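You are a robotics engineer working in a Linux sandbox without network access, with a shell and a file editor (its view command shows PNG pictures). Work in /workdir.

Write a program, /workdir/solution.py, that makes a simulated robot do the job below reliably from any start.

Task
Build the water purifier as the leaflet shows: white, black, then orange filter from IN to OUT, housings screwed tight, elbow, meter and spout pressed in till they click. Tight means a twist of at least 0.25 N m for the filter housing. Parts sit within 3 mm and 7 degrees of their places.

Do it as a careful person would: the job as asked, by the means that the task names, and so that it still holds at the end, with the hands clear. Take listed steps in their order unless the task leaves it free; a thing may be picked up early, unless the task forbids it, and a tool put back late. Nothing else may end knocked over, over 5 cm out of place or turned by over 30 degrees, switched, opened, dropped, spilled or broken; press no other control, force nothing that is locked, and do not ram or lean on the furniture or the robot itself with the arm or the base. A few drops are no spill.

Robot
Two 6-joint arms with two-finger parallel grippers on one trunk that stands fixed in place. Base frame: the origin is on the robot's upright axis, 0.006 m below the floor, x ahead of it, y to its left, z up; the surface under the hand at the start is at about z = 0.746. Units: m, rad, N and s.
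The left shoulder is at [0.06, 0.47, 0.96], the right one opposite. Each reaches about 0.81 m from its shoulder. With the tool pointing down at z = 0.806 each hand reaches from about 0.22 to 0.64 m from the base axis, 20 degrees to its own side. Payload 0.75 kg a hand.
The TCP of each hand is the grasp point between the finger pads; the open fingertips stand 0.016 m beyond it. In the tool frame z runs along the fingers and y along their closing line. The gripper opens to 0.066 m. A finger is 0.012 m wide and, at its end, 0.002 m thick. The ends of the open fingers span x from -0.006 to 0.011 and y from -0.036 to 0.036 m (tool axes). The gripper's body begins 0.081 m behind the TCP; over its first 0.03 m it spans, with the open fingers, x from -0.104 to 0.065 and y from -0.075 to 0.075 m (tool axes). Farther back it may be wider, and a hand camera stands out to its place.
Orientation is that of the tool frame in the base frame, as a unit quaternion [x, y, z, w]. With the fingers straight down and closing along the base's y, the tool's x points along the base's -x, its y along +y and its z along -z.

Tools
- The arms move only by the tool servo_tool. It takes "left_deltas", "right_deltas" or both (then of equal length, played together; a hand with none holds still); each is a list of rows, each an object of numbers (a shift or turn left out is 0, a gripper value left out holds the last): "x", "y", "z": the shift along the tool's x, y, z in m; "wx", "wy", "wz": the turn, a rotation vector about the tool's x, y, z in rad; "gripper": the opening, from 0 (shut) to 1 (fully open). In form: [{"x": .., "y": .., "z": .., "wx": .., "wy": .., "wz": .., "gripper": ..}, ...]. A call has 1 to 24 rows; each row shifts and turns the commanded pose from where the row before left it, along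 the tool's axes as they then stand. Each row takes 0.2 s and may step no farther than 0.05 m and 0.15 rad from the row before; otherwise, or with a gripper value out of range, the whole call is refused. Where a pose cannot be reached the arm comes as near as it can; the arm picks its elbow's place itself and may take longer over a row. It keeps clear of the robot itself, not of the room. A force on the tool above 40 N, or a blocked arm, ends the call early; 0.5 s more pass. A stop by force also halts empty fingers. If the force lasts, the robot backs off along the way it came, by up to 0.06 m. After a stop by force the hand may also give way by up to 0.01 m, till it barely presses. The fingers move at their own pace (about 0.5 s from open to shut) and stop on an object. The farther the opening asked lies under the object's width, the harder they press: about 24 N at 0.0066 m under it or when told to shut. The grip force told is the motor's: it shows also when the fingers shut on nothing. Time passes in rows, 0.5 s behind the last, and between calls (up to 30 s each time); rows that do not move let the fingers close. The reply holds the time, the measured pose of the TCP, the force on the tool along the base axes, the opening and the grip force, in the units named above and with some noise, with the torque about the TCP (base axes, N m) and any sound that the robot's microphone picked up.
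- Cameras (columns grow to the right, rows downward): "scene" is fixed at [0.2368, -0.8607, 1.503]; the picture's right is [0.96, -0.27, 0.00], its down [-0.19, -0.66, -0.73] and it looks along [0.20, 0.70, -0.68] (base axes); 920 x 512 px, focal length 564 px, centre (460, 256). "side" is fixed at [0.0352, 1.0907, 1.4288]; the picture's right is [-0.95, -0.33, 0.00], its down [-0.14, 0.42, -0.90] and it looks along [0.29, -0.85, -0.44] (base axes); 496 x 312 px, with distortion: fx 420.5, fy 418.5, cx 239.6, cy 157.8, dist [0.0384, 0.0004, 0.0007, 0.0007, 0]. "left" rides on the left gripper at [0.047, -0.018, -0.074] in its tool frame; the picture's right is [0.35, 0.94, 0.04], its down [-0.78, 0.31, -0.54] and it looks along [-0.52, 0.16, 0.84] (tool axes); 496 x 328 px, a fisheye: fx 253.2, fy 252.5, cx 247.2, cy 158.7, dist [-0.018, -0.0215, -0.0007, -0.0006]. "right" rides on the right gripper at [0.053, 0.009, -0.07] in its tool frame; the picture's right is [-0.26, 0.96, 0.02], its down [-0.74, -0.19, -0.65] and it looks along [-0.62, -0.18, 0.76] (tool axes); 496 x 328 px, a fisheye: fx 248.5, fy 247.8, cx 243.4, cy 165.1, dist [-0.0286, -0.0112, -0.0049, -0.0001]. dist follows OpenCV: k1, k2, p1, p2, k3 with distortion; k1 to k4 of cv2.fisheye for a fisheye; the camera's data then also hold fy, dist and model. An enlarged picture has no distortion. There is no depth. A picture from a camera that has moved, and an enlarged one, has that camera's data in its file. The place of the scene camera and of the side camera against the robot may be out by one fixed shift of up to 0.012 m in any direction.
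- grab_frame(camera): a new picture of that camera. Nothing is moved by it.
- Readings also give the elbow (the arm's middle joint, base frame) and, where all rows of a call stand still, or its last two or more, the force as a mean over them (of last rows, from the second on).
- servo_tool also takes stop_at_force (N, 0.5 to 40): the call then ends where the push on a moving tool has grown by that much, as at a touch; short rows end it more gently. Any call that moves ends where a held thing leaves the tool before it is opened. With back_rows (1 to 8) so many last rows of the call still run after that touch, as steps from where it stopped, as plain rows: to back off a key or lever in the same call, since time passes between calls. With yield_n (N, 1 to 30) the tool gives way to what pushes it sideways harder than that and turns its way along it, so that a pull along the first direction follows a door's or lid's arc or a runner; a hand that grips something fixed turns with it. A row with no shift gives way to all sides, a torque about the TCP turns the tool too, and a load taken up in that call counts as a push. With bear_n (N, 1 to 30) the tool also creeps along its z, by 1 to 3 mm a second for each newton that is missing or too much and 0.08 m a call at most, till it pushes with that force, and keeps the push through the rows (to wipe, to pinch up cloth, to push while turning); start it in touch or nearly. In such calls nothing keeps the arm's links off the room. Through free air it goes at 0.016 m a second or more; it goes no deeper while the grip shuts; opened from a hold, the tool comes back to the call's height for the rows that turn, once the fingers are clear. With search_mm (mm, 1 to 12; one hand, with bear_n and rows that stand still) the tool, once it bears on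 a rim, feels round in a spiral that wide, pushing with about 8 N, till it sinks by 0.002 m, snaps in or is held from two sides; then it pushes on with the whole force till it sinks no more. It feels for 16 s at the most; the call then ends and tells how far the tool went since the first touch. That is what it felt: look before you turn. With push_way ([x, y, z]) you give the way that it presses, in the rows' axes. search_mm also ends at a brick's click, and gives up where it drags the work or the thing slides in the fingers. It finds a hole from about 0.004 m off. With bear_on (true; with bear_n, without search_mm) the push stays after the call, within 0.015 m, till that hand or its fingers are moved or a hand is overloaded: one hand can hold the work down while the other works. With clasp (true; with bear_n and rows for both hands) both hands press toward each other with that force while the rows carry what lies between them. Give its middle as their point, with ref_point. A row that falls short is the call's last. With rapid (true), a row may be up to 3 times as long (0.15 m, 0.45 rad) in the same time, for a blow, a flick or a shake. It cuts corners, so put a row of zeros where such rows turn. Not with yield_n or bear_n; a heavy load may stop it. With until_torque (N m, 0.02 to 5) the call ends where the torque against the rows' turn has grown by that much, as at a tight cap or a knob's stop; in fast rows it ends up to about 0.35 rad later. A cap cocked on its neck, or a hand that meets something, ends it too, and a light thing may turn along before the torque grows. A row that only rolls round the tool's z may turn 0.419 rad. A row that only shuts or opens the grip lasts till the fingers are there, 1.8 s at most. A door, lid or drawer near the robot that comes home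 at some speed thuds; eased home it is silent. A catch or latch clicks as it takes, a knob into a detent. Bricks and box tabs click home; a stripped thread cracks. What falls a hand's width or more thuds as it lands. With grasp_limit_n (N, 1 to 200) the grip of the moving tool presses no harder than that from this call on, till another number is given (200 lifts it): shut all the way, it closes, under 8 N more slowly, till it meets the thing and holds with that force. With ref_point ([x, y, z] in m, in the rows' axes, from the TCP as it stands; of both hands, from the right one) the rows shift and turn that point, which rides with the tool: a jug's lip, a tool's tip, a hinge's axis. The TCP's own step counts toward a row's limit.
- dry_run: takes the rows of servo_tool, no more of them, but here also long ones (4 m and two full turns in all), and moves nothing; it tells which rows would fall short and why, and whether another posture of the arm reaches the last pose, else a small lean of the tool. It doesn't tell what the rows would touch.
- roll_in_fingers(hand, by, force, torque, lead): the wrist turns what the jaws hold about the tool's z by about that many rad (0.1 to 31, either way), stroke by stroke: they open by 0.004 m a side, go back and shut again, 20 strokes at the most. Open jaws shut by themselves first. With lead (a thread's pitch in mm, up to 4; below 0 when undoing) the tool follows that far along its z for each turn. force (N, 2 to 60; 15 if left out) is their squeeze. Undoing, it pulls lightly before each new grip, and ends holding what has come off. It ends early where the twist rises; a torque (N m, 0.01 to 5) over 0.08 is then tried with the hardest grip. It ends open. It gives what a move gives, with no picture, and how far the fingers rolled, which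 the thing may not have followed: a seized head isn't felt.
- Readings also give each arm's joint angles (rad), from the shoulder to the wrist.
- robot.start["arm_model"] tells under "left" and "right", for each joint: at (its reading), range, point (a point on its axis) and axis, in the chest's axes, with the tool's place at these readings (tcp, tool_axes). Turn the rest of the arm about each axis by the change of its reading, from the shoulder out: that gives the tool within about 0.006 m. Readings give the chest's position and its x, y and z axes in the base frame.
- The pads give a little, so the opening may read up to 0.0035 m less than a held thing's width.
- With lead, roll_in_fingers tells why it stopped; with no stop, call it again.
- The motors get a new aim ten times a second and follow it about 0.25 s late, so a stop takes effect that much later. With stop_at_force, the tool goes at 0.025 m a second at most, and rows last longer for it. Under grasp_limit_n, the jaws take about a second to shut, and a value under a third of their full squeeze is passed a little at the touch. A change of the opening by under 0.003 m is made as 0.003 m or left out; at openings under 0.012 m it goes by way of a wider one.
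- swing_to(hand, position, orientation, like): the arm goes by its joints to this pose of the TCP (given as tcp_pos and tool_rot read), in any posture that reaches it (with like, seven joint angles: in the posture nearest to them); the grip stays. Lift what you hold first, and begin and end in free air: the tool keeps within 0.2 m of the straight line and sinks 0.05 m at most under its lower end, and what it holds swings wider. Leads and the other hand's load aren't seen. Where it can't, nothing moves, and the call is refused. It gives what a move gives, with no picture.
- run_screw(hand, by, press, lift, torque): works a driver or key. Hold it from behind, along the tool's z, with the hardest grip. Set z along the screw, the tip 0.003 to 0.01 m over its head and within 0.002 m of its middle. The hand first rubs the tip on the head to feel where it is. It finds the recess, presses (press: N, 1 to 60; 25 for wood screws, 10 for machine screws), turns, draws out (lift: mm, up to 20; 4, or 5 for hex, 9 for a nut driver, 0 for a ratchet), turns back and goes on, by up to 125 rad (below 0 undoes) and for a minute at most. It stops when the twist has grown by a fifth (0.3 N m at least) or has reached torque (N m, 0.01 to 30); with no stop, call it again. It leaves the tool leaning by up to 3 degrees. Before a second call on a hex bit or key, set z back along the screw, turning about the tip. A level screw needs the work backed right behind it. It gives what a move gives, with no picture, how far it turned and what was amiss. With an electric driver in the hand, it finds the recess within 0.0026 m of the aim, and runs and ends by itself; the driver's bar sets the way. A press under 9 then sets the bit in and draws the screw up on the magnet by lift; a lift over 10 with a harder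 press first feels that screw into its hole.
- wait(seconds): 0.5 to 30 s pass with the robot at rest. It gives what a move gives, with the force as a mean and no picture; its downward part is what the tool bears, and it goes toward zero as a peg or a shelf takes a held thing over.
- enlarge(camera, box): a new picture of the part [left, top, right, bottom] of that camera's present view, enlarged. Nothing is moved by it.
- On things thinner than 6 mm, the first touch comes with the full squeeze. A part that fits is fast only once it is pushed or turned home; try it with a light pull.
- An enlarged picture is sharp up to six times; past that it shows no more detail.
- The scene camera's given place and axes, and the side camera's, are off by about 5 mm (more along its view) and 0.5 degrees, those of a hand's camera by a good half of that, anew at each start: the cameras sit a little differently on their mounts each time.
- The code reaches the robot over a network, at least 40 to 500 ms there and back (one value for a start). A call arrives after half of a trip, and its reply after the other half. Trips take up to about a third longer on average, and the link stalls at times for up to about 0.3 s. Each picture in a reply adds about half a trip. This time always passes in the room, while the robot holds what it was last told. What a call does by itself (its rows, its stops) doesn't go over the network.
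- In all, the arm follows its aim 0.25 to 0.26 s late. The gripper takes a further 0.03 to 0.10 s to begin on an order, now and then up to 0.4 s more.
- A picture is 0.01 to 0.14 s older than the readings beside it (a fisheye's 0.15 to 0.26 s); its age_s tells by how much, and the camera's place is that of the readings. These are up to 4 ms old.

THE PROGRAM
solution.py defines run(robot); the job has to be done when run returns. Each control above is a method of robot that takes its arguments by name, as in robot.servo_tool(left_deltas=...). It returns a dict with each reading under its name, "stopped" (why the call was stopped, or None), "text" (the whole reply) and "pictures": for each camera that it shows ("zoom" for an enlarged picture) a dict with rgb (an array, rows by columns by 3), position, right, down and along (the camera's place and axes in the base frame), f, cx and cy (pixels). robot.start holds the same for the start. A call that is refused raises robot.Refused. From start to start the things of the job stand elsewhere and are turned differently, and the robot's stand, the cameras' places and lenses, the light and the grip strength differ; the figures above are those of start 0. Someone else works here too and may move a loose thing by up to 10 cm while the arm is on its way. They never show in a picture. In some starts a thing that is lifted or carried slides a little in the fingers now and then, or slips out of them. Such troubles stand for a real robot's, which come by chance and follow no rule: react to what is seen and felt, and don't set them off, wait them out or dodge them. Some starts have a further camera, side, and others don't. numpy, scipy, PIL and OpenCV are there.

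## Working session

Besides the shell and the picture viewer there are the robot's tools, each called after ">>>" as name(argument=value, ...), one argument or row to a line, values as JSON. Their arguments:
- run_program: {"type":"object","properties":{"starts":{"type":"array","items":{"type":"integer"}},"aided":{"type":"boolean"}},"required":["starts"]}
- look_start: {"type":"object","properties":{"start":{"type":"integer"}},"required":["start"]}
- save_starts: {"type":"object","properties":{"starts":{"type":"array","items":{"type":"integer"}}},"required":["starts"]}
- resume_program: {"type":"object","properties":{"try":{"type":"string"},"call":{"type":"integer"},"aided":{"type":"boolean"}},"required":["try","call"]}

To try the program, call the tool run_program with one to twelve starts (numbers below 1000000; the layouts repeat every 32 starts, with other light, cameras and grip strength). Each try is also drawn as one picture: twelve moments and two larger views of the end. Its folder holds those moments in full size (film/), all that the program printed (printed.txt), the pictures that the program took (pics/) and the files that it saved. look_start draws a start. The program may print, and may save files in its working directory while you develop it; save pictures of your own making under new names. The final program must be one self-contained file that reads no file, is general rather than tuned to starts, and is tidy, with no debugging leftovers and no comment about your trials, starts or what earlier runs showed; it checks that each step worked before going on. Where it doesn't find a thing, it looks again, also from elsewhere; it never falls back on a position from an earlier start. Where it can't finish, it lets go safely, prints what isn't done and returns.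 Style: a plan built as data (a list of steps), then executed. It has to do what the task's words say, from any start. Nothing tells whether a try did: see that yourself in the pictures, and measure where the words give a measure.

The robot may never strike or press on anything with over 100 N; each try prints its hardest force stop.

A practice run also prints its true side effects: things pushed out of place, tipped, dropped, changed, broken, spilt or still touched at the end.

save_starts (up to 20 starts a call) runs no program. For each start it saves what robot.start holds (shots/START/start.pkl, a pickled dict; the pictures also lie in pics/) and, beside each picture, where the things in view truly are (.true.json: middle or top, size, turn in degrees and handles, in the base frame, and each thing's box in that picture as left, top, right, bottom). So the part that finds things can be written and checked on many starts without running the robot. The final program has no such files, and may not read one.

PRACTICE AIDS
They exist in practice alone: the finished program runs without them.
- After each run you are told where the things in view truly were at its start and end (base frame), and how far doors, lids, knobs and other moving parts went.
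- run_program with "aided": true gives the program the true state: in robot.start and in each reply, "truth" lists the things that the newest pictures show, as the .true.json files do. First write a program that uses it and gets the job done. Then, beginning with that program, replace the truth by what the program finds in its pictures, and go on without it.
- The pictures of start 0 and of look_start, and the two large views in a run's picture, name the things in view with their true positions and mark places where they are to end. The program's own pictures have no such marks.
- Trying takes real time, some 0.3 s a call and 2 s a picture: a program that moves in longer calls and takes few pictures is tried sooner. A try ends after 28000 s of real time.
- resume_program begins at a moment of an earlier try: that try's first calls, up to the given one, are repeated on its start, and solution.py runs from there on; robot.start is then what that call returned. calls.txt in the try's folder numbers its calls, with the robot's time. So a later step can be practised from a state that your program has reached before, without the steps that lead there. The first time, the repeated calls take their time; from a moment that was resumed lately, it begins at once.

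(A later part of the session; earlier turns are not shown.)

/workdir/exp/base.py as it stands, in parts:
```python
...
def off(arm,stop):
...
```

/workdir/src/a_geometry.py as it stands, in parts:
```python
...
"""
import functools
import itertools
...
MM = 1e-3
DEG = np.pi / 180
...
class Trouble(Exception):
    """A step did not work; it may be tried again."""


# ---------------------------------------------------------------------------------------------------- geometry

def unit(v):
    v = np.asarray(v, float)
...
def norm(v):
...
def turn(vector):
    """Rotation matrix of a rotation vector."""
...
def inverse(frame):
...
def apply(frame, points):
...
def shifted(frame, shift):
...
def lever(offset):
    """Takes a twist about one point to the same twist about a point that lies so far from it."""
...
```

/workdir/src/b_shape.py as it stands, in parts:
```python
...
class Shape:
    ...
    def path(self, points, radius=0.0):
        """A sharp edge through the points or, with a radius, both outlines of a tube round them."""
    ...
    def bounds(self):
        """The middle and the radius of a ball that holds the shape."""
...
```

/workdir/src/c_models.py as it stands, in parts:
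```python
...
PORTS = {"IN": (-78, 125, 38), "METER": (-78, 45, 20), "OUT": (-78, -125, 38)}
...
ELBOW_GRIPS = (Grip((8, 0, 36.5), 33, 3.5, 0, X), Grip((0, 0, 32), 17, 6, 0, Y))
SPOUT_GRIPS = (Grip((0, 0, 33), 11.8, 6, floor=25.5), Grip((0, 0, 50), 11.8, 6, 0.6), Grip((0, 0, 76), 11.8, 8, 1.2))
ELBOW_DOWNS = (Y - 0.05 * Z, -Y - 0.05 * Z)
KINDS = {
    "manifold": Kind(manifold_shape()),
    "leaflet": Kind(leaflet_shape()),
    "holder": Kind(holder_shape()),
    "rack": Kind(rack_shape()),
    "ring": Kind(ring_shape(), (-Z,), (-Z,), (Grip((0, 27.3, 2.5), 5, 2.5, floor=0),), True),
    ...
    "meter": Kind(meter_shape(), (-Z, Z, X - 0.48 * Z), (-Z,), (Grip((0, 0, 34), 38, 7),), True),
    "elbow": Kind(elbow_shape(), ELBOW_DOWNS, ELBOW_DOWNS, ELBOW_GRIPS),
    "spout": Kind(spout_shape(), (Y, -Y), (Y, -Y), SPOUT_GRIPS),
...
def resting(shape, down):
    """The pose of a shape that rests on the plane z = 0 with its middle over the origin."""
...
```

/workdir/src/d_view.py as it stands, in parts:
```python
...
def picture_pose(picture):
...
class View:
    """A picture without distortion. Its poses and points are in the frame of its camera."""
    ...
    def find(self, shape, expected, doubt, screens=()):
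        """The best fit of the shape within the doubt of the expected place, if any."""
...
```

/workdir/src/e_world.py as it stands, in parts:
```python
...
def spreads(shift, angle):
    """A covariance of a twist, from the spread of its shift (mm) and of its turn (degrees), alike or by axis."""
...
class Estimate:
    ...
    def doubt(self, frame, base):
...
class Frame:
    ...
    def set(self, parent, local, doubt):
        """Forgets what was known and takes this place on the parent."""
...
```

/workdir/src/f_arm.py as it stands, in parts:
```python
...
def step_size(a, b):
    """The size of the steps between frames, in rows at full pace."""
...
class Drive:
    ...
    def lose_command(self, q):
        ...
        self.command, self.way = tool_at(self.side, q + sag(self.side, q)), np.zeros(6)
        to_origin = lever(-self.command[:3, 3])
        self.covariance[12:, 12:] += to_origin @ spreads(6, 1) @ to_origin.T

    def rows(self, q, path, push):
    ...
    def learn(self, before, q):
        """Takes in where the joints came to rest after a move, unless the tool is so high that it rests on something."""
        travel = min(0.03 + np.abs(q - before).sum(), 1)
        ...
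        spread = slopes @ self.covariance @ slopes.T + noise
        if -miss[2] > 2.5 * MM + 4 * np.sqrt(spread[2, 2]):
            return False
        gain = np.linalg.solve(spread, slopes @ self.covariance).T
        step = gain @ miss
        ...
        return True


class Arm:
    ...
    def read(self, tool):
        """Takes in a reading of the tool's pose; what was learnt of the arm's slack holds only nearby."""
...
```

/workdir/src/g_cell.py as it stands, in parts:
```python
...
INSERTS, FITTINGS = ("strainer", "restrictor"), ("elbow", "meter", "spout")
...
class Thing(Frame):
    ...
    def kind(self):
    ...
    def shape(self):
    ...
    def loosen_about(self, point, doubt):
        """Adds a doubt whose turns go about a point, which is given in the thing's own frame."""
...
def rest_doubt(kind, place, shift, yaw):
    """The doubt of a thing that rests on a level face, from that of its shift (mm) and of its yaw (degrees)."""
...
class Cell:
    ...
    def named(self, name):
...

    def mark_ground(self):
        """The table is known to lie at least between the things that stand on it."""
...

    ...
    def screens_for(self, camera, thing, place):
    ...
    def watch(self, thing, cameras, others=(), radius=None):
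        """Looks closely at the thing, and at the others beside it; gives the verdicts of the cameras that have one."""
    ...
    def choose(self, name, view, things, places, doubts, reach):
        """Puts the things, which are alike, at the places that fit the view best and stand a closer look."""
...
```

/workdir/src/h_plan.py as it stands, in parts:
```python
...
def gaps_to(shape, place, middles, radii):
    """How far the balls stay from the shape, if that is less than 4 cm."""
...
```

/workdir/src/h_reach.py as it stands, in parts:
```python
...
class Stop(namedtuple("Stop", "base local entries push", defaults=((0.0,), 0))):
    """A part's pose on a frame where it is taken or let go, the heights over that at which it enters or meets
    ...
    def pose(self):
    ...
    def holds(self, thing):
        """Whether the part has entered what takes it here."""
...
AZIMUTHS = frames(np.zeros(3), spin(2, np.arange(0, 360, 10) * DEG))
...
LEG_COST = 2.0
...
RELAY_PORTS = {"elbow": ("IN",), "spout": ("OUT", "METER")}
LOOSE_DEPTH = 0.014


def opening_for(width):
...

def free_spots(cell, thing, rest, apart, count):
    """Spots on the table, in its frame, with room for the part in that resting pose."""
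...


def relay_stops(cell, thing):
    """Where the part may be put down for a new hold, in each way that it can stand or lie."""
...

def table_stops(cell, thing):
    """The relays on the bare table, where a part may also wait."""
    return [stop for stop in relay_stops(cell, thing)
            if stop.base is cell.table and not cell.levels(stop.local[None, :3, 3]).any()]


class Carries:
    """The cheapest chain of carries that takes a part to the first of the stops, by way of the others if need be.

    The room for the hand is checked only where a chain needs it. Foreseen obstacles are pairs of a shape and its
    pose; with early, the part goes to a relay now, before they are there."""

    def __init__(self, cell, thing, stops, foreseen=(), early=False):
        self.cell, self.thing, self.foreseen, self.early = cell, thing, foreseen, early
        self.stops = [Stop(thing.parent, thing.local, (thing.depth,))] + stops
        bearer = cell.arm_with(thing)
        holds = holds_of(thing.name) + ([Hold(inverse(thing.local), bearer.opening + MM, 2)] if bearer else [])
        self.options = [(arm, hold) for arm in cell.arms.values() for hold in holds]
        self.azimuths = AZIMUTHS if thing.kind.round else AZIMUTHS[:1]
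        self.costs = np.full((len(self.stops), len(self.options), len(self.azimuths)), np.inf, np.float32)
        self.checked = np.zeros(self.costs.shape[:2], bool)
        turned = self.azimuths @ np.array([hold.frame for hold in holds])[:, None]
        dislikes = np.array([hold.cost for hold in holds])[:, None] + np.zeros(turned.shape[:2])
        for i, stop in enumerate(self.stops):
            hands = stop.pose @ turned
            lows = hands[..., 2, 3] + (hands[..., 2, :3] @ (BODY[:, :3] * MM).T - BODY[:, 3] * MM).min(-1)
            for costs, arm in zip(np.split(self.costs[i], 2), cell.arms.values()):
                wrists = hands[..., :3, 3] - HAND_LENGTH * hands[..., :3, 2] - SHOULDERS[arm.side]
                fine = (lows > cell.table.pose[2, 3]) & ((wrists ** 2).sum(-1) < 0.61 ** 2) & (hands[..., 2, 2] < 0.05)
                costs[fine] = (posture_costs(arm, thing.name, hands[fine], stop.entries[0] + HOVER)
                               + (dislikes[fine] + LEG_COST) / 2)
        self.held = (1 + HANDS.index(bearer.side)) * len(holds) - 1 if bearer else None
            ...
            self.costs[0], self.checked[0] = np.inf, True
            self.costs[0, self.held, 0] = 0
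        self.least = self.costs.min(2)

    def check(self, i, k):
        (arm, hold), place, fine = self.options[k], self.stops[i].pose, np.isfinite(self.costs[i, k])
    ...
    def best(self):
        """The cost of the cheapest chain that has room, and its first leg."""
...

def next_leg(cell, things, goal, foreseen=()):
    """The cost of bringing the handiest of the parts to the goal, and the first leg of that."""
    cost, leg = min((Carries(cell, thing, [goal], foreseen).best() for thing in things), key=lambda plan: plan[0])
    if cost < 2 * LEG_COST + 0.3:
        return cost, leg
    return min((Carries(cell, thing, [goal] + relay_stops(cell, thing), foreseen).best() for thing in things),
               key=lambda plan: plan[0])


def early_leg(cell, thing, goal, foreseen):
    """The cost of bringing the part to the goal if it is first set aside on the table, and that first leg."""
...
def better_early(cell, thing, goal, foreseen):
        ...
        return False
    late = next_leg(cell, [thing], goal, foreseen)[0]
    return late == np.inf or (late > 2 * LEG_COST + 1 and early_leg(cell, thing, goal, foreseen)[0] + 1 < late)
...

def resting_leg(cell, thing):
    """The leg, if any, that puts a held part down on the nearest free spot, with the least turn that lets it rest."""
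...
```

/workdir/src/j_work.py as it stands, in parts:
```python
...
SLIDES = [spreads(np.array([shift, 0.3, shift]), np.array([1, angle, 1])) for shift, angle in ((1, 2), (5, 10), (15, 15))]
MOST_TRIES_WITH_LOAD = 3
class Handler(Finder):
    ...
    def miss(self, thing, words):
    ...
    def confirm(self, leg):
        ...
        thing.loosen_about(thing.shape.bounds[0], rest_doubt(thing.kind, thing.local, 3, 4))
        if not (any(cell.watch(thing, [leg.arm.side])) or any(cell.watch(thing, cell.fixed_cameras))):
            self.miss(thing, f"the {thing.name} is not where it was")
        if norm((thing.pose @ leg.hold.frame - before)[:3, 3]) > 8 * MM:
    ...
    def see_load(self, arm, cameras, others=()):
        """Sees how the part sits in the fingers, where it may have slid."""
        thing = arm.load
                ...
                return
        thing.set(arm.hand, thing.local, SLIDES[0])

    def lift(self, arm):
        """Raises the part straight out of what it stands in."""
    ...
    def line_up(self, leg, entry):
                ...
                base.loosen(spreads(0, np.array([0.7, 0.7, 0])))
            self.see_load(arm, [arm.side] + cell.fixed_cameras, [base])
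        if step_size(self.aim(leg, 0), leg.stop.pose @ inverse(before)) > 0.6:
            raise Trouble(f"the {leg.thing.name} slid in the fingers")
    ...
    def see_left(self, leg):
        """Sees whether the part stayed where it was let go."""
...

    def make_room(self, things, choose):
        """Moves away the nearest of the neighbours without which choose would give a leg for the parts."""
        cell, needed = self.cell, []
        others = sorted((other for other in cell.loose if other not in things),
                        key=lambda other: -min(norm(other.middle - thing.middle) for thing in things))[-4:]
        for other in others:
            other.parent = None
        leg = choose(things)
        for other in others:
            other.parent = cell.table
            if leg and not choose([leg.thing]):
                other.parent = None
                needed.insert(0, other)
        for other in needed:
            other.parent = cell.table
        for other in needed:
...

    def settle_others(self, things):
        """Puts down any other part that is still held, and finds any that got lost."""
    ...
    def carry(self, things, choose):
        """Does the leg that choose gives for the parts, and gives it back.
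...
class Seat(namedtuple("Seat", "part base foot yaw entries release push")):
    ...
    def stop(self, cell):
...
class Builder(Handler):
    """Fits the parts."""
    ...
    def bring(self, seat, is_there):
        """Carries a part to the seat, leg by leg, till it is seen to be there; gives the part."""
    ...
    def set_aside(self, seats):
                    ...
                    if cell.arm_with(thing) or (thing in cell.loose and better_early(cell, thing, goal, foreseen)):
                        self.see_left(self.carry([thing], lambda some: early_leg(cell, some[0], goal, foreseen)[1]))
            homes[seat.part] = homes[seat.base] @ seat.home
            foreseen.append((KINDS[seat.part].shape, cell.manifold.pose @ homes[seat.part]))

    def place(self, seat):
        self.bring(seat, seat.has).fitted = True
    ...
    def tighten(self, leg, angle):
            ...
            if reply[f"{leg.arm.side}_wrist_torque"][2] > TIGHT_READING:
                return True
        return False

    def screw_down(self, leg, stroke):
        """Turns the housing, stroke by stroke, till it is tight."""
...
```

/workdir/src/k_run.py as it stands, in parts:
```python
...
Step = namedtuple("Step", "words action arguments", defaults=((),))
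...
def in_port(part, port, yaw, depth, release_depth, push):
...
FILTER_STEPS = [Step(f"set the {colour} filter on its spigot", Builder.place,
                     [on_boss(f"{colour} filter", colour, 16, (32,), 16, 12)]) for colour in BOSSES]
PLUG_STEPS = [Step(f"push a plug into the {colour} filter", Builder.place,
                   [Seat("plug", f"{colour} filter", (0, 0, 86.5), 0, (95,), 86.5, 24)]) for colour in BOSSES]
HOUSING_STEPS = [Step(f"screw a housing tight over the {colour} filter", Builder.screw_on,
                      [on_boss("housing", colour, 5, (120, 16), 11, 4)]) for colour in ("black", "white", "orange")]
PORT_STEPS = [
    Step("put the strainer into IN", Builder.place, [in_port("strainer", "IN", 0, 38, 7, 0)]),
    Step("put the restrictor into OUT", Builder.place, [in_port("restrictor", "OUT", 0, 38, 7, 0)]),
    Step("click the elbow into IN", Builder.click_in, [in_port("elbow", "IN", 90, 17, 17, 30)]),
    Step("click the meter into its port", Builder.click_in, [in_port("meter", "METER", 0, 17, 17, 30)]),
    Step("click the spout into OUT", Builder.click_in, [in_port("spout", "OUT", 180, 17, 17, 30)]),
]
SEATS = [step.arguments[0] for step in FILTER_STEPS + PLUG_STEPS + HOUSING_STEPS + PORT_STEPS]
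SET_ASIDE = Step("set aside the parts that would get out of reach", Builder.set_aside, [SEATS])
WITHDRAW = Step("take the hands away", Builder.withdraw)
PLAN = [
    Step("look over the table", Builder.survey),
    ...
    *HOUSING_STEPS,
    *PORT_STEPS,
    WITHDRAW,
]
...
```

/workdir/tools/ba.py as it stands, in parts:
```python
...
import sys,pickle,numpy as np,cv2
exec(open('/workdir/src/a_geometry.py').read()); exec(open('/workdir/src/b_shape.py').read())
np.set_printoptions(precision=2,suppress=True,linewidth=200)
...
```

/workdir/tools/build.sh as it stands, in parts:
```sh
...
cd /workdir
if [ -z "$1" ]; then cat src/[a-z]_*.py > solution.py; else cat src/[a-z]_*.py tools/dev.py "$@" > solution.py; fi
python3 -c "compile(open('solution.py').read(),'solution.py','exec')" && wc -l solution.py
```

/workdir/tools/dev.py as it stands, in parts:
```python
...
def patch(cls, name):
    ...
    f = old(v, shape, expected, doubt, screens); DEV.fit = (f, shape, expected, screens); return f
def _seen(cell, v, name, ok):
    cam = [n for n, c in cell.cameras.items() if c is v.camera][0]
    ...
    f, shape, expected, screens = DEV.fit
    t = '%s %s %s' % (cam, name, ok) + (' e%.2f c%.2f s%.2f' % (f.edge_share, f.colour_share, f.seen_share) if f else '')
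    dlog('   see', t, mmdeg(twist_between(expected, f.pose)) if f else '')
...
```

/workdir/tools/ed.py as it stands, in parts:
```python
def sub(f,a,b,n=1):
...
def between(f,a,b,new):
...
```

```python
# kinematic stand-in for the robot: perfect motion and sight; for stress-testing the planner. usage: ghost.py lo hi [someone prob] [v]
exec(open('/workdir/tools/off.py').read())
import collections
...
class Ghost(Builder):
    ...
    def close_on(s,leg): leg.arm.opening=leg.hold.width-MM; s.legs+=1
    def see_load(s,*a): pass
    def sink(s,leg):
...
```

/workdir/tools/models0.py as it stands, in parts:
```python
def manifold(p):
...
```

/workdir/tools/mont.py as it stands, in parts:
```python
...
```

View /workdir/v/a.png

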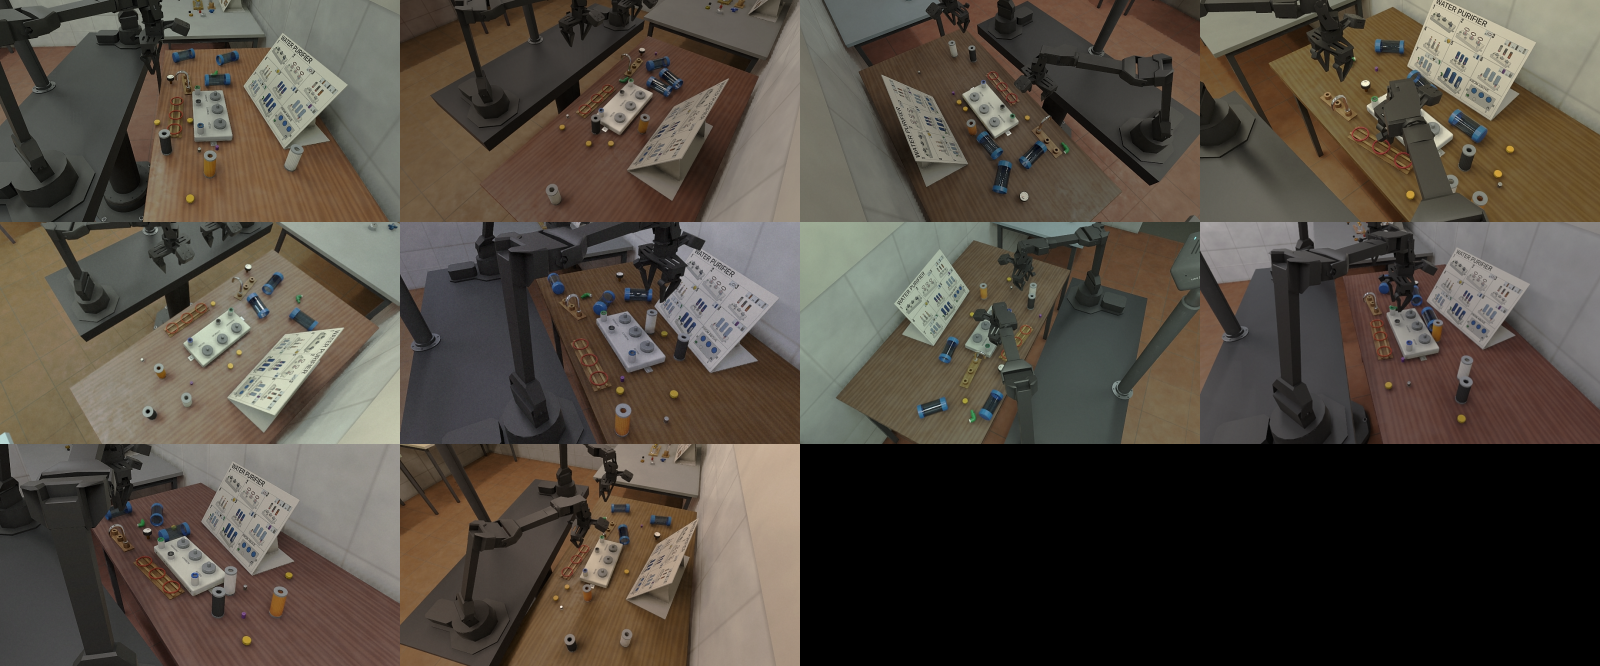

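```bash
cd /workdir && cat src/d_view.py
```

```text
# ---------------------------------------------------------------------------------------------------- pictures

CONTRASTS = np.array([[0.33, 0.34, 0.33], [1, -1, 0], [0.5, 0.5, -1]], np.float32).T
Sight = namedtuple("Sight", "points pixels normals weights colours spots spot_colours share")
Fit = namedtuple("Fit", "pose information pull edge_share colour_share seen_share extent")


def likeness(rgb, colour):
    """How well, from 0 to 1, the pixels match the colour, which is a row of the colour table."""
    logs = np.log(np.maximum(rgb, 0) + 12)
    bright = np.log(np.maximum(rgb @ CONTRASTS[:, 0], 0) + 12)
    off = (((logs[..., 0] - logs[..., 1] - colour[..., 0]) / colour[..., 2]) ** 2
           + ((logs[..., 2] - logs[..., 1] - colour[..., 1]) / colour[..., 3]) ** 2
           + (np.maximum(np.maximum(colour[..., 4] - bright, bright - colour[..., 5]), 0) / 0.25) ** 2)
    return 1 / (1 + off * off)


def sample(image, pixels, border=cv2.BORDER_CONSTANT, method=cv2.INTER_LINEAR):
    return cv2.remap(image, np.clip(pixels, -9, 9999).astype(np.float32), None, method, borderMode=border)


def balanced(normals, weights):
    """Weights that sum to one and let no single direction of edges outweigh the others."""
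    some = slice(None, None, 1 + len(weights) // 100)
    alike = np.square(np.square(np.square(normals @ normals[some].T))) @ weights[some] / weights[some].sum()
    weights = weights / (alike + 0.05)
    return weights / weights.sum()


def main_colours(sight):
    counts = np.bincount(sight.spot_colours, minlength=1)
    return np.flatnonzero(counts > 0.2 * counts.sum())


def picture_pose(picture):
    u, _, vt = np.linalg.svd(np.c_[picture["right"], picture["down"], picture["along"]])
    return pose(picture["position"], u @ vt)


class View:
    """A picture without distortion. Its poses and points are in the frame of its camera."""

    def __init__(self, picture, camera):
        self.camera = camera
        self.image = cv2.GaussianBlur(picture["rgb"].astype(np.float32), (0, 0), 0.7)
        self.size = np.array(self.image.shape[1::-1])
        self.focal = float(picture["f"])
        self.centre = np.array([picture["cx"], picture["cy"]]) - 0.5
        self.layers = {}

    def project(self, points):
        return points[..., :2] * (self.focal / np.maximum(points[..., 2:], MM)) + self.centre

    def shows(self, points, border=4):
        pixels = self.project(points)
        return (points[..., 2] > 0.02) & (pixels > border).all(-1) & (pixels < self.size - 1 - border).all(-1)

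    def layer(self, name, shrink):
        """The picture, its edge directions or its likeness to a colour, made smaller by that factor."""
        if (name, shrink) == ("image", 1):
            return self.image
        if (name, shrink) not in self.layers:
            while sum(layer.nbytes for layer in self.layers.values()) > 5e7:
                del self.layers[next(iter(self.layers))]
            if name == "image":
                layer = cv2.resize(self.image, None, fx=1 / shrink, fy=1 / shrink, interpolation=cv2.INTER_AREA)
            elif name == "edges":
                a = b = 0
                for contrast in CONTRASTS.T[::-1]:
                    mixed = self.layer("image", shrink) @ contrast
                    dx, dy = (cv2.Sobel(mixed, -1, *order, scale=0.25) for order in ((1, 0), (0, 1)))
                    a, b = a + dx * dx - dy * dy, b + 2 * dx * dy
                scale = 1 / (cv2.magnitude(a, b) + (0.09 * (mixed + 40)) ** 2)
                layer = cv2.GaussianBlur(cv2.merge([a * scale, b * scale]), (0, 0), 0.8)
            else:
                layer = np.vstack([likeness(strip, COLOUR_TABLE[name])
                                   for strip in np.array_split(self.layer("image", shrink), 8)])
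            self.layers[name, shrink] = layer
        return self.layers[name, shrink]

    def sight(self, shape, place, screens=()):
        """What shows of the shape at that place, behind the screens, which are pairs of a shape and its place."""
        eye = inverse(place)[:3, 3]
        local = np.vstack([shape.outline(eye), shape.spots[:, :3]])
        points, count = apply(place, local), len(shape.edges)
        facing = ~shape.hides(local, eye)
        facing[count:] &= (shape.spot_normals * unit(eye - local[count:])).sum(1) > 0.2
        seen = facing & self.shows(points)
        for screen, screen_place in screens:
            back = inverse(screen_place)
            seen[seen] = ~screen.hides(apply(back, points[seen]), back[:3, 3], MM)
        spots, points = points[count:][seen[count:]], points[:count]
        pixels = self.project(points)
        strides = self.project(points + shape.edges[:, 3:6] @ place[:3, :3].T * shape.edges[:, 7:8]) - pixels
        lengths = np.linalg.norm(strides, axis=1)
        normals, keep = unit(strides)[:, ::-1] * (-1, 1), seen[:count]
        return Sight(points[keep], pixels[keep], normals[keep], np.minimum(lengths[keep] / 4, 1),
                     shape.edges[keep, 8].astype(int), spots, shape.spots[seen[count:], 3].astype(int),
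                     keep.sum() / max(facing[:count].sum(), 1))

    def _read(self, name, shrink, points, shifts):
        x, y, z = (np.add.outer(a, b, dtype=np.float32) for a, b in zip(shifts.T, points.T))
        scale, centre = self.focal / shrink / np.maximum(z, MM), ((self.centre + 0.5) / shrink - 0.5).tolist()
        return cv2.remap(self.layer(name, shrink), (x * scale + centre[0]).astype(np.float32, copy=False),
                         (y * scale + centre[1]).astype(np.float32, copy=False), cv2.INTER_LINEAR)

    def colour_scores(self, sight, shifts, shrink=1):
        """How well the colours of the sight match the picture after each of the shifts."""
        shares = []
        for colour in main_colours(sight):
            spots = sight.spots[sight.spot_colours == colour]
            shares.append(self._read(colour, shrink, spots[::1 + len(spots) // 12], shifts).mean(1))
        return (np.mean(shares, axis=0) + np.min(shares, axis=0)) / 2 if shares else np.full(len(shifts), 0.7)

    def search(self, sight, shifts, step, least_colour=0.0):
        """How well the sight matches the picture after each of the shifts, which lie a step apart."""
        scores = np.zeros(len(shifts))
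        if len(sight.points) < 10:
            return scores
        shrink = 2.0 ** (max(0, round(2 * np.log2(step * self.focal / sight.points[:, 2].mean() / 1.5))) / 2)
        colours = self.colour_scores(sight, shifts, shrink)
        likely = np.flatnonzero(colours >= least_colour)
        if len(likely):
            some = slice(None, None, 1 + len(sight.points) // 120)
            (x, y), weights = sight.normals[some].T, balanced(sight.normals[some], sight.weights[some])
            edges = self._read("edges", shrink, sight.points[some], shifts[likely])
            match = np.maximum(edges[..., 0] * (x * x - y * y) + edges[..., 1] * (2 * x * y), -0.1)
            scores[likely] = match @ weights * (0.3 + 0.7 * colours[likely])
        return scores

    def match(self, sight, spread):
        """For each edge point, how far along its normal the best edge of the picture lies, and how clear that is."""
        steps = np.arange(-np.ceil(2 * spread) - 3, np.ceil(2 * spread) + 3.1, 0.5)
        lines = sight.pixels[:, None] + sight.normals[:, None] * steps[:, None]
        along = (sight.normals[:, ::-1] * (1, -1))[:, None]
        profiles = sum(sample(self.image, lines + k * along, cv2.BORDER_REPLICATE, cv2.INTER_CUBIC)
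                       for k in (-1, 0, 1)) / 3
        slope = np.linalg.norm((profiles[:, 4:] - profiles[:, :-4]) @ CONTRASTS, axis=2)
        before, here, after = slope[:, :-2], slope[:, 1:-1], slope[:, 2:]
        contrast = here / (profiles[:, 3:-3] @ CONTRASTS[:, 0] + 40)
        alike = likeness(profiles, COLOUR_TABLE[sight.colours][:, None])
        bounding = 0.35 + 0.4 * np.abs(alike[:, 6:] - alike[:, :-6]) + 0.25 * np.maximum(alike[:, 6:], alike[:, :-6])
        clear = ((here >= before) & (here > after) & (contrast > 0.03)) * contrast / (contrast + 0.1) * bounding
        best = (np.arange(len(clear)), (clear * np.exp(-0.5 * (steps[3:-3] / spread) ** 2)).argmax(1))
        bend = np.minimum(before[best] - 2 * here[best] + after[best], -1e-6)
        return steps[3:-3][best[1]] + np.clip(0.25 * (before[best] - after[best]) / bend, -0.5, 0.5), clear[best]

    def slopes(self, sight, pivot):
        """How each edge point moves along its normal with a twist about the pivot."""
        points = sight.points
        rates = np.c_[sight.normals, -(sight.normals * points[:, :2]).sum(1) / points[:, 2]]
        rates *= self.focal / points[:, 2:]
        return np.c_[rates, cross(points - pivot, rates)]

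    def fit(self, shape, place, expected, doubt, screens=(), reach=2 * MM):
        """Draws the shape from the place onto the edges within reach; the expected place and its doubt restrain it."""
        restraint = np.linalg.inv(doubt + np.diag(np.square([0.3 * MM] * 3 + [0.3 * DEG] * 3)))
        sight = self.sight(shape, place, screens)
        if len(sight.points) < 12:
            return None
        scale = self.focal / np.median(sight.points[:, 2])
        noise = np.hypot(0.4, 0.15 * MM * scale)
        for spread in np.geomspace(np.clip(reach * scale, 2.5, 12), 1.0 + noise / 2, 5):
            offsets, clear = self.match(sight, spread)
            slopes, twist, gone = self.slopes(sight, place[:3, 3]), np.zeros(6), twist_between(expected, place)
            for _ in range(3):
                weights = clear * sight.weights / (1 + ((offsets - slopes @ twist) / (0.6 * spread)) ** 2) ** 1.5
                weights *= 30 / max(weights.sum(), 8) / noise ** 2
                information = slopes.T @ (slopes * weights[:, None])
                twist = np.linalg.solve(information + restraint, slopes.T @ (weights * offsets) - restraint @ gone)
            offsets = offsets - slopes @ twist
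            share = balanced(sight.normals, sight.weights) @ ((clear > 0.1) & (np.abs(offsets) < 0.6 + noise))
            place = nudged(place, twist)
            sight = self.sight(shape, place, screens)
            if len(sight.points) < 12:
                return None
        spots = sample(self.image, self.project(sight.spots)[None])[0] if len(sight.spots) else np.zeros((0, 3))
        alike = likeness(spots, COLOUR_TABLE[sight.spot_colours])
        colours = [alike[sight.spot_colours == colour].mean() for colour in main_colours(sight)]
        return Fit(place, information, slopes.T @ (weights * offsets), share, min(colours, default=0.7), sight.share,
                   2 * norm(sight.pixels.std(0)) / scale)

    def find(self, shape, expected, doubt, screens=()):
        """The best fit of the shape within the doubt of the expected place, if any."""
        sight = self.sight(shape, expected, screens)
        if len(sight.points) < 12:
            return None
        middle = sight.points.mean(0)
        scale = self.focal / middle[2]
        extent = norm(sight.pixels.std(0)) / scale
        slopes = self.slopes(sight, middle) / scale
        moves = slopes.T @ slopes / len(slopes)
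        bends = moves[3:, 3:] - moves[3:, :2] @ np.linalg.solve(moves[:2, :2] + 1e-4 * np.eye(2), moves[:2, 3:])
        root = np.linalg.cholesky(doubt[3:, 3:] + 1e-10 * np.eye(3))
        strengths, ways = np.linalg.eigh(root.T @ bends @ root)
        blur, widest = np.sqrt(np.maximum(strengths[1:], 0)) * 2
        blur = max(blur, 2 / scale, widest / 5)
        swing = doubt[:, 3:] @ np.linalg.solve(root.T, ways[:, 2])
        turns = int(1.3 * widest / blur)
        narrow = doubt - np.outer(swing, swing) * (1 - 1 / (1 + 2 * turns) ** 2)
        arm = lever(middle - expected[:3, 3])[:3]
        shifts, odds, step = shift_grid(arm @ narrow @ arm.T, middle, extent, max(1.5 / scale, 0.4 * MM, blur / 2))
        guesses, scores = [], []
        for sigmas in np.arange(-turns, turns + 1) * 2 * blur / max(widest, 1e-9):
            place = nudged(expected, swing * sigmas)
            found = self.search(self.sight(shape, place, screens) if sigmas else sight, shifts, step)
            found *= 1 - 0.02 * (odds + sigmas ** 2)
            for i in peaks(shifts, found, 3 * step + blur, 2, 0):
                guesses.append(shifted(place, shifts[i]))
                scores.append(found[i])
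        fits = [self.fit(shape, guesses[i], expected, doubt, screens, step + blur)
                for i in np.argsort(scores)[::-1][:3] if scores[i] > 0.8 * max(scores)]
        return max(filter(None, fits), key=quality, default=None)

    def find_any(self, shape, expected, doubt, screens, twins):
        """The best fit of the shape at the expected place or at a twin of that, and the offset of its place."""
        best = self.find(shape, expected, doubt, screens), pose()
        for twin in twins:
            arm = lever(expected[:3, :3] @ twin[:3, 3])
            fit = self.find(shape, expected @ twin, arm @ doubt @ arm.T, screens)
            if fit and not (best[0] and quality(best[0]) > quality(fit) - 0.02):
                best = fit, twin
        return best


def shift_grid(covariance, middle, extent, finest):
    """Shifts that fill the doubt of a thing's place in the camera, their squared sigmas, and their step."""
    squash = np.diag([1, 1, extent / norm(middle)]) @ turn_onto(Z, unit(middle)).T
    variances, ways = np.linalg.eigh(squash @ covariance @ squash.T)
    widths = 3 * np.sqrt(np.maximum(variances, 1e-12))
    step = max(finest, np.sqrt(widths[1] * widths[2]) / 20, np.prod(widths) ** (1 / 3) / 7)
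    lines = [np.arange(-count, count + 1) * step for count in np.round(widths / step).astype(int)]
    cells = np.stack(np.meshgrid(*lines), -1).reshape(-1, 3)
    odds = np.sum((3 * cells / (widths + step)) ** 2, axis=1)
    return cells[odds <= 9] @ ways.T @ np.linalg.inv(squash).T, odds[odds <= 9], step


def quality(fit):
    return fit.edge_share * (0.5 + 0.5 * fit.colour_share)


def peaks(places, scores, apart, count, least):
    """The indices of the best scores whose places lie apart."""
    scores, best = np.array(scores, float), []
    while len(best) < count and len(scores) and scores.max() >= least:
        best.append(scores.argmax())
        scores[np.linalg.norm(places - places[best[-1]], axis=1) < apart] = -np.inf
    return best
```

```bash
cd /workdir && cat > /tmp/a.py <<'E'
exec(open('/workdir/tools/off.py').read())
run='021_start5'
for n in (605,607):
    w=state(run,'s16'); c=w.cell; arm=c.arms['left']; t=[t for t in c.named('housing') if not t.fitted][0]
    p=pic(run,n); arm.read(picture_pose(p)@inverse(arm.mount)); arm.opening=.066; v=View(p,arm.camera)
    t.loosen_about(t.shape.bounds[0],rest_doubt(t.kind,t.local,3,4))
    for extra in ((0,0),(1,.5),(2,1),(4,2)):
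        t.loosen_about(t.shape.bounds[0],spreads(extra[0]*Z,extra[1]))
        e,d=c.estimate.doubt(t,v.camera); f=v.find(t.shape,e,d,c.screens_for(v.camera,t,e)); W=v.camera.pose@f.pose
        print(n,extra,'e%.2f c%.2f'%(f.edge_share,f.colour_share),(apply(W,t.shape.bounds[0])-t.middle)/MM,np.arcsin(W[2,2])/DEG)
E
python3 /tmp/a.py; python3 tools/fits.py 4 360 'housing' 021_start5:604:625
```

```text
5 5:605 5:607 5:613 5:616 5:624Traceback (most recent call last):
  File "/tmp/a.py", line 5, in <module>
    p=pic(run,n); arm.read(picture_pose(p)@inverse(arm.mount)); arm.opening=.066; v=View(p,arm.camera)
  File "<string>", line 5, in pic
IndexError: list index out of range
```

View /workdir/v/a.png

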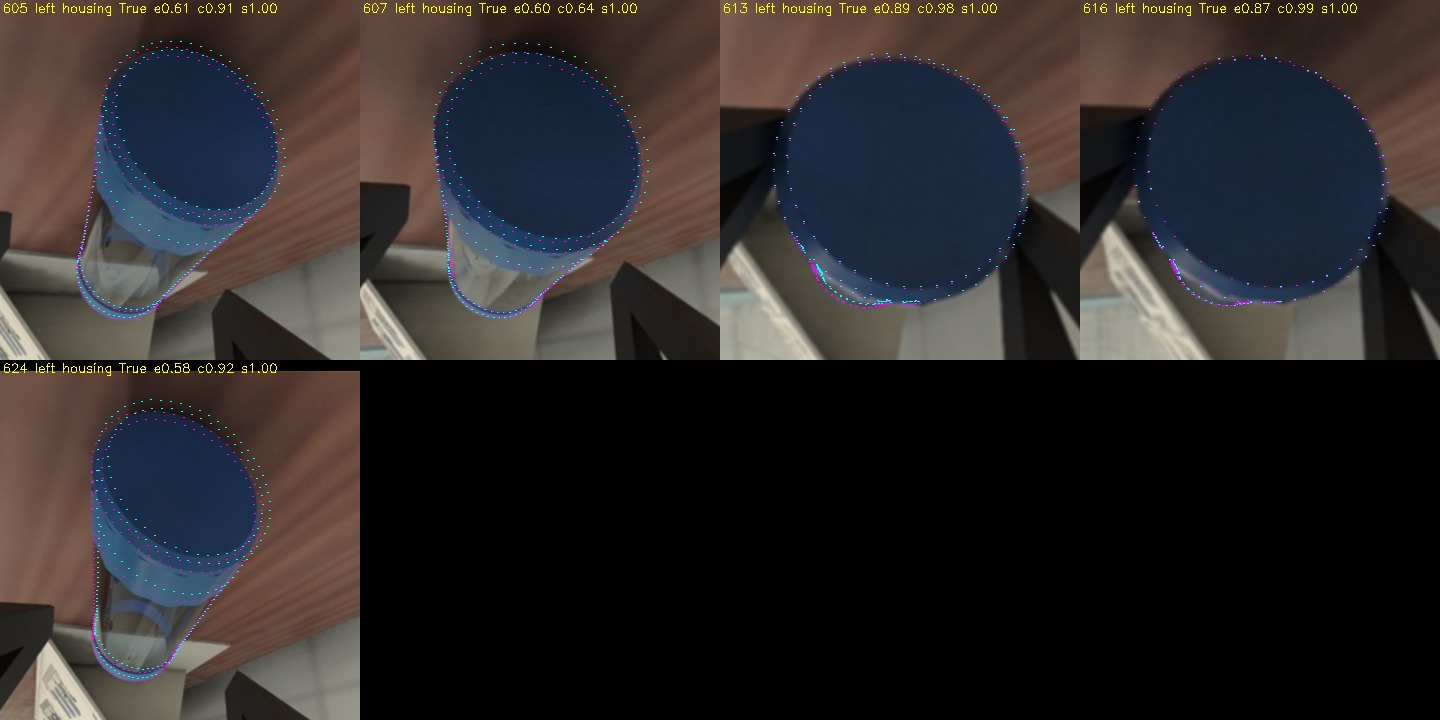

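```bash
cd /workdir && ls runs/021_start5/pics | tail -4; cat >> tools/off.py <<'E'
def pic_at(run,call):
    calls=[l.split() for l in open(f'/workdir/runs/{run}/calls.txt')]; k=sum(c[3]=='enlarge' for c in calls[:call]); f=sorted(glob.glob(f'/workdir/runs/{run}/pics/*_zoom.png'))
    return pic(run,int(os.path.basename(f[k-1]).split('_')[0]))
E
sed -i 's/p=pic(run,n)/p=pic_at(run,n)/' /tmp/a.py; python3 /tmp/a.py
```

```text
703_zoom.json
703_zoom.png
704_zoom.json
704_zoom.png
605 (0, 0) e0.94 c0.95 [-0.8  1.   1.2] -0.3446568821675255
605 (1, 0.5) e0.94 c0.94 [-0.8  1.   1.2] -0.3550658692813007
605 (2, 1) e0.79 c0.95 [0.1 1.  0.8] -0.23454035605047274
605 (4, 2) e0.77 c0.95 [0.1 1.  0.8] -0.2548806698164126
607 (0, 0) e0.89 c0.90 [ 0.2  0.6 -0.1] 0.29197053723196786
607 (1, 0.5) e0.89 c0.90 [ 0.2  0.6 -0.1] 0.30935911395155186
607 (2, 1) e0.89 c0.90 [ 0.2  0.6 -0.1] 0.3101356602227474
607 (4, 2) e0.89 c0.90 [ 0.2  0.6 -0.1] 0.3167329461450065
```

```bash
cd /workdir && cat > /tmp/e.py <<'E'
exec(open('/workdir/tools/ed.py').read())
sub('tools/dev.py','''def _seen(cell''','''@patch(View, 'find_any')
def _(old, v, shape, expected, doubt, screens, twins):
    f, twin = old(v, shape, expected, doubt, screens, twins); DEV.fit = (f, shape, expected @ twin, screens); DEV.twin = twin[:3, :3].trace() < 2; return f, twin
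def _seen(cell''')
sub('tools/dev.py',"""    t = '%s %s %s' % (cam, name, ok)""","""    t = '%s %s %s%s' % (cam, name, ok, ' TWIN' * (name != 'fingers' and bool(DEV.twin)))""")
# drive
sub('src/f_arm.py','''        to_origin = lever(-self.command[:3, 3])
        self.covariance[12:, 12:] += to_origin @ spreads(6, 1) @ to_origin.T
''','''        self.doubt_command(spreads(6, 1))

    def doubt_command(self, doubt):
        to_origin = lever(-self.command[:3, 3])
        self.covariance[12:, 12:] += to_origin @ doubt @ to_origin.T
''')
sub('src/f_arm.py','''        if -miss[2] > 2.5 * MM + 4 * np.sqrt(spread[2, 2]):
            return False
''','''        excess = np.abs(miss[:3]) - 4 * np.sqrt(np.diag(spread)[:3])
        if excess.max() > 0.01 or (miss[2] < 0 and excess[2] > 2.5 * MM):
            self.doubt_command(spreads(norm(miss[:3]) / MM, norm(miss[3:]) / DEG))
            return False
''')
sub('src/f_arm.py','unless the tool is so high that it rests on something.','unless something must have held the tool up.')
# twins
sub('src/c_models.py','''ELBOW_DOWNS = (Y - 0.05 * Z, -Y - 0.05 * Z)
''','''ELBOW_DOWNS = (Y - 0.05 * Z, -Y - 0.05 * Z)
ELBOW_TWINS = [pose(0.0407 * Z, turn(np.pi * unit(axis))) @ pose(-0.0407 * Z) for axis in (X, Z, X - Z)]
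''')
sub('src/c_models.py','ELBOW_DOWNS, ELBOW_DOWNS, ELBOW_GRIPS)','ELBOW_DOWNS, ELBOW_DOWNS, ELBOW_GRIPS, False, ELBOW_TWINS)')
# cell.without
sub('src/a_geometry.py','import functools','import contextlib\nimport functools')
sub('src/a_geometry.py','''    """A step did not work; it may be tried again."""
''','''    """A step did not work; it may be tried again."""


class OutOfReach(Trouble):
    """No hand can do what is asked, as things stand."""
''')
sub('src/g_cell.py','''    def mark_ground(self):''','''    @contextlib.contextmanager
    def without(self, things):
        """Leaves these loose things out of account for a while."""
        for thing in things:
            thing.parent = None
        yield
        for thing in things:
            thing.parent = self.table

    def mark_ground(self):''')
between('src/h_reach.py','    late = next_leg(','def resting_leg','''    with cell.without([other for other in cell.loose if other is not thing]):
        late = next_leg(cell, [thing], goal, foreseen)[0]
        return late > 2 * LEG_COST + 1 and early_leg(cell, thing, goal, foreseen)[0] + 1 < late


def clearing_leg(cell, thing, point):
    """The leg, if any, that takes a part out of the way of the point: to the table, or to a port that needs no insert."""
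    stops = [stop for stop in table_stops(cell, thing) if norm((stop.pose[:3, 3] - point)[:2]) > 0.2]
    stops.sort(key=lambda stop: step_size(stop.pose, thing.pose) + stop.pose[0, 3] / 0.03)
    for some in (port_stops(cell, thing), stops[:12], stops[12:80]):
        cost, leg = min((Carries(cell, thing, [stop]).best() for stop in some), key=lambda plan: plan[0], default=(0, None))
        if leg:
            return leg._replace(last=False)
    return None


''')
between('src/h_reach.py','def relay_stops(','class Carries','''def table_stops(cell, thing):
    """Where the part may be put down on the table, in each way that it can stand or lie."""
    stops = []
    for down in thing.kind.relays:
        rest = resting(thing.shape, down)
        if thing.kind.round and abs(down[2]) == 1:
            stops += [Stop(cell.table, shifted(rest, spot)) for spot in free_spots(cell, thing, rest, 0.05, 60)]
        else:
            stops += [Stop(cell.table, pose(spot) @ spun @ rest)
                      for spot in free_spots(cell, thing, rest, 0.09, 24) for spun in AZIMUTHS[::3]]
    return stops


def port_stops(cell, thing, later=False):
    """Where a fitting may stand loosely: in its ports, if they are free and have their inserts, now or later."""
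    ports = [port for port in RELAY_PORTS.get(thing.name, ())
             if later or all(insert.fitted for insert in cell.named(PORT_INSERTS.get(port)))]
    feet = [np.array(PORTS[port]) * MM - LOOSE_DEPTH * Z for port in ports]
    others = [inverse(cell.manifold.pose) @ other.pose for other in cell.known if other.name in FITTINGS and other is not thing]
    return [Stop(cell.manifold, pose(foot) @ spun, (LOOSE_DEPTH,)) for foot in feet for spun in AZIMUTHS[::3]
            if all(norm(other[:3, 3] - foot) > 0.01 for other in others)]


def ledge_stops(cell, thing):
    """Where a round part may stand for a moment on the manifold."""
    spots = [apply(cell.manifold.local, np.array([-0.064, y, 0])) for y in (-0.07, -0.045, -0.02)]
    return [Stop(cell.table, pose(spot)) for spot in spots if thing.kind.round
            and all(norm(other.local[:2, 3] - spot[:2]) > 0.09 for other in cell.loose if other is not thing)]


''')
sub('src/h_reach.py','''    return min((Carries(cell, thing, [goal] + relay_stops(cell, thing), foreseen).best() for thing in things),
               key=lambda plan: plan[0])
''','''    relays = [table_stops(cell, thing) + ledge_stops(cell, thing) + port_stops(cell, thing, bool(foreseen))
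              for thing in things]
    return cheapest(Carries(cell, thing, [goal] + stops, foreseen) for thing, stops in zip(things, relays))
''')
sub('src/h_reach.py','''    cost, leg = min((Carries(cell, thing, [goal], foreseen).best() for thing in things), key=lambda plan: plan[0])
''','''    cost, leg = cheapest(Carries(cell, thing, [goal], foreseen) for thing in things)
''')
sub('src/h_reach.py','''        cost, leg = min((Carries(cell, thing, [stop]).best() for stop in some), key=lambda plan: plan[0], default=(0, None))
''','''        leg = cheapest(Carries(cell, thing, [stop]) for stop in some)[1]
''')
sub('src/h_reach.py','''def next_leg(''','''def cheapest(choices):
    return min((carries.best() for carries in choices), key=lambda plan: plan[0], default=(np.inf, None))


def next_leg(''')
sub('src/h_reach.py','''LOOSE_DEPTH = 0.014
''','''LOOSE_DEPTH = 0.014
PORT_INSERTS = {"IN": "strainer", "OUT": "restrictor"}
''')
sub('src/h_reach.py',': to the table, or to a port that needs no insert."""',': to a free port, or else to the table."""')
sub('src/h_reach.py','''            self.costs[0, self.held, 0] = 0
''','''            self.costs[0, self.held, 0] = 0
        elif overhung(cell, thing):
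            self.costs[0] = np.inf
''')
sub('src/h_reach.py','''def free_spots(''','''def overhung(cell, thing):
    """Whether a loose part would be knocked from below as this one is lifted."""
    points = apply(thing.pose, thing.shape.skin) + np.linspace(0.015, 0.075, 7)[:, None, None] * Z
    return any(gaps_to(other.shape, other.pose, points, np.zeros(1)).min() < -2 * MM
               for other in cell.loose if other is not thing)


def free_spots(''')
between('src/j_work.py','    def make_room(','    def settle_others','''    def make_room(self, things, choose):
        """Moves away one of the fewest neighbours without which choose would give a leg for the parts."""
        cell = self.cell
        for count, thing in itertools.product((1, 2, 4), things):
            others = sorted((other for other in cell.loose if other is not thing),
                            key=lambda other: norm(other.middle - thing.middle))
            for some in itertools.combinations(others[:4], count):
                with cell.without(some):
                    freed = choose([thing])
                for other in some if freed else ():
                    if clearing_leg(cell, other, thing.middle):
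                        return self.see_left(self.carry([other], lambda held: clearing_leg(cell, held[0], thing.middle)))
        raise OutOfReach(f"no hand can bring the {things[0].name} to its place")

''')
sub('src/j_work.py','''        if not (any(cell.watch(thing, [leg.arm.side])) or any(cell.watch(thing, cell.fixed_cameras))):
''','''        verdicts = cell.watch(thing, [leg.arm.side])
        if not any(verdicts) and (not verdicts or any(norm(blank - thing.middle) < 8 * MM for blank in thing.blanks)):
            verdicts = cell.watch(thing, cell.fixed_cameras)
        if not any(verdicts):
''')
sub('src/j_work.py','''        """Sees how the part sits in the fingers, where it may have slid."""''','''        """Sees how the part sits in the fingers, where it may have slid; tells whether no camera denies it."""''')
sub('src/j_work.py','''                return
        thing.set(arm.hand, thing.local, SLIDES[0])
''','''                return True
        thing.set(arm.hand, thing.local, SLIDES[0])
        return False
''')
sub('src/j_work.py','''            self.see_load(arm, [arm.side] + cell.fixed_cameras, [base])
''','''            if not self.see_load(arm, [arm.side] + cell.fixed_cameras, [base]) and len(leg.thing.blanks) < 2:
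                leg.thing.blanks.append(leg.thing.middle)
                arm.tries_with_load = MOST_TRIES_WITH_LOAD
                raise Trouble(f"the {leg.thing.name} is not seen in the fingers")
''')
sub('src/j_work.py','''                        self.see_left(self.carry([thing], lambda some: early_leg(cell, some[0], goal, foreseen)[1]))
''','''                        with contextlib.suppress(OutOfReach):
                            self.see_left(self.carry([thing], lambda some: early_leg(cell, some[0], goal, foreseen)[1]))
''')
sub('src/j_work.py','''    def place(self, seat):''','''    def stand_loosely(self, seat, barring):
        """Stands a fitting loosely in its port now, if the part of the other seat would bar its way there later."""
        cell, goal = self.cell, seat.stop(self.cell)
        thing, foreseen = cell.named(seat.part)[0], [(KINDS[barring.part].shape, barring.stop(cell).pose)]
        leg = thing in cell.loose and next_leg(cell, [thing], goal, foreseen)[1]
        if not (leg and leg.last):
            self.bring(seat, lambda fitting: fitting.parent is goal.base and goal.holds(fitting))

    def place(self, seat):''')
between('src/k_run.py','''    Step("click the meter''','SET_ASIDE =','''    Step("click the meter into its port", Builder.click_in, [in_port("meter", "METER", 0, 17, 17, 30)]),
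    Step("click the spout into OUT", Builder.click_in, [in_port("spout", "OUT", 180, 17, 17, 30)]),
]
SPOUT_AHEAD = Step("bring the spout over early if the meter would bar its way", Builder.stand_loosely,
                   [in_port("spout", "OUT", 180, 14, 14, 0), PORT_STEPS[3].arguments[0]])
SEATS = [step.arguments[0] for step in FILTER_STEPS + PLUG_STEPS + HOUSING_STEPS + PORT_STEPS]
''')
sub('src/k_run.py','''    *PORT_STEPS,
''','''    *PORT_STEPS[:3],
    SPOUT_AHEAD,
    *PORT_STEPS[3:],
''')
E
python3 /tmp/e.py; (for s in 7 14 25 28; do python3 tools/ghost.py $s $((s+1)) 1; done > /tmp/g0.txt 2>&1 & for s in 0 4 6 26; do python3 tools/ghost.py $s $((s+1)) 1; done > /tmp/g1.txt 2>&1; wait); cat /tmp/g0.txt /tmp/g1.txt; cat /tmp/off/ghost{0,4,6,26,14,25,28}.txt | grep "LEG spout" | grep held | awk '{printf "%s:%s,%s,%s,%s ", $1,substr($7,1,1),$10,$(NF-4),$(NF-3)} END{print ""}' | fold -w 200
```

```text
7 FAIL 4 lay a ring round the white fil 3  5s {'ring is not seen in fingers': 3, 'ring needs another hold': 3}
14 FAIL 4 lay a ring round the white fil 3  3s {'ring is not seen in fingers': 3, 'ring needs another hold': 3}
25 FAIL 4 lay a ring round the white fil 3  7s {'ring is not seen in fingers': 3, 'ring needs another hold': 3}
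28 FAIL 4 lay a ring round the white fil 3  4s {'ring is not seen in fingers': 3, 'ring needs another hold': 3}
0 FAIL 4 lay a ring round the white fil 3  4s {'ring is not seen in fingers': 3, 'ring needs another hold': 3}
4 FAIL 4 lay a ring round the white fil 3  6s {'ring is not seen in fingers': 3, 'ring needs another hold': 3}
6 FAIL 4 lay a ring round the white fil 3  4s {'ring is not seen in fingers': 3, 'ring needs another hold': 3}
26 FAIL 4 lay a ring round the white fil 3  5s {'ring is not seen in fingers': 3, 'ring needs another hold': 3}
```

```bash
cd /workdir && sed -i 's/    def see_load(s,\*a): pass/    def see_load(s,*a): return True/' tools/ghost.py; (for s in 7 14 25 28; do python3 tools/ghost.py $s $((s+1)) 1; done > /tmp/g0.txt 2>&1 & for s in 0 4 6 26; do python3 tools/ghost.py $s $((s+1)) 1; done > /tmp/g1.txt 2>&1; wait); cat /tmp/g0.txt /tmp/g1.txt; cat /tmp/off/ghost{0,4,6,26,14,25,28}.txt | grep "LEG spout" | grep held | awk '{printf "%s:%s,%s,%s,%s ", $1,substr($7,1,1),$10,$(NF-4),$(NF-3)} END{print ""}' | fold -w 200
```

```text
7 FAIL 13 push a plug into the orange fi 10  15s {'SOMEONE moved orange filter': 1, 'no hand can bring plug to its place': 6}
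14 ok 21 [55, 55, 95] 52s {'SOMEONE moved white filter': 1, 'elbow was hemmed in': 1}
25 ok 22 [145, 95, 165] 36s {'SOMEONE moved housing': 1, 'elbow was hemmed in': 1}
28 ok 24 [25, 85, 45] 31s {'plug was hemmed in': 1, 'SOMEONE moved housing': 1}
0 ok 22 [95, 35, 125] 57s {'SOMEONE moved housing': 1}
4 ok 23 [25, 45, 65] 70s {'SOMEONE moved white filter': 1}
6 ok 23 [85, 45, 115] 49s {'SOMEONE moved meter': 1}
26 ok 22 [95, 55, 145] 54s {'SOMEONE moved white filter': 1}
0:l,40>40,45.,6.] 0:r,20>20,-125.,24.] 0:r,0>0,-125.,21.] 4:l,30>30,45.,6.] 4:r,30>30,-125.,24.] 4:r,10>10,-125.,21.] 6:l,30>30,45.,6.] 6:r,20>20,-125.,24.] 6:r,0>0,-125.,21.] 26:l,30>30,45.,6.] 26:r,
10>10,-125.,24.] 26:r,0>0,-125.,21.] 14:r,30>30,-125.,24.] 14:r,0>0,-125.,21.] 25:r,0>0,-125.,24.] 25:r,0>0,-125.,21.] 28:r,40>40,-125.,24.] 28:r,10>10,-125.,21.] 
```

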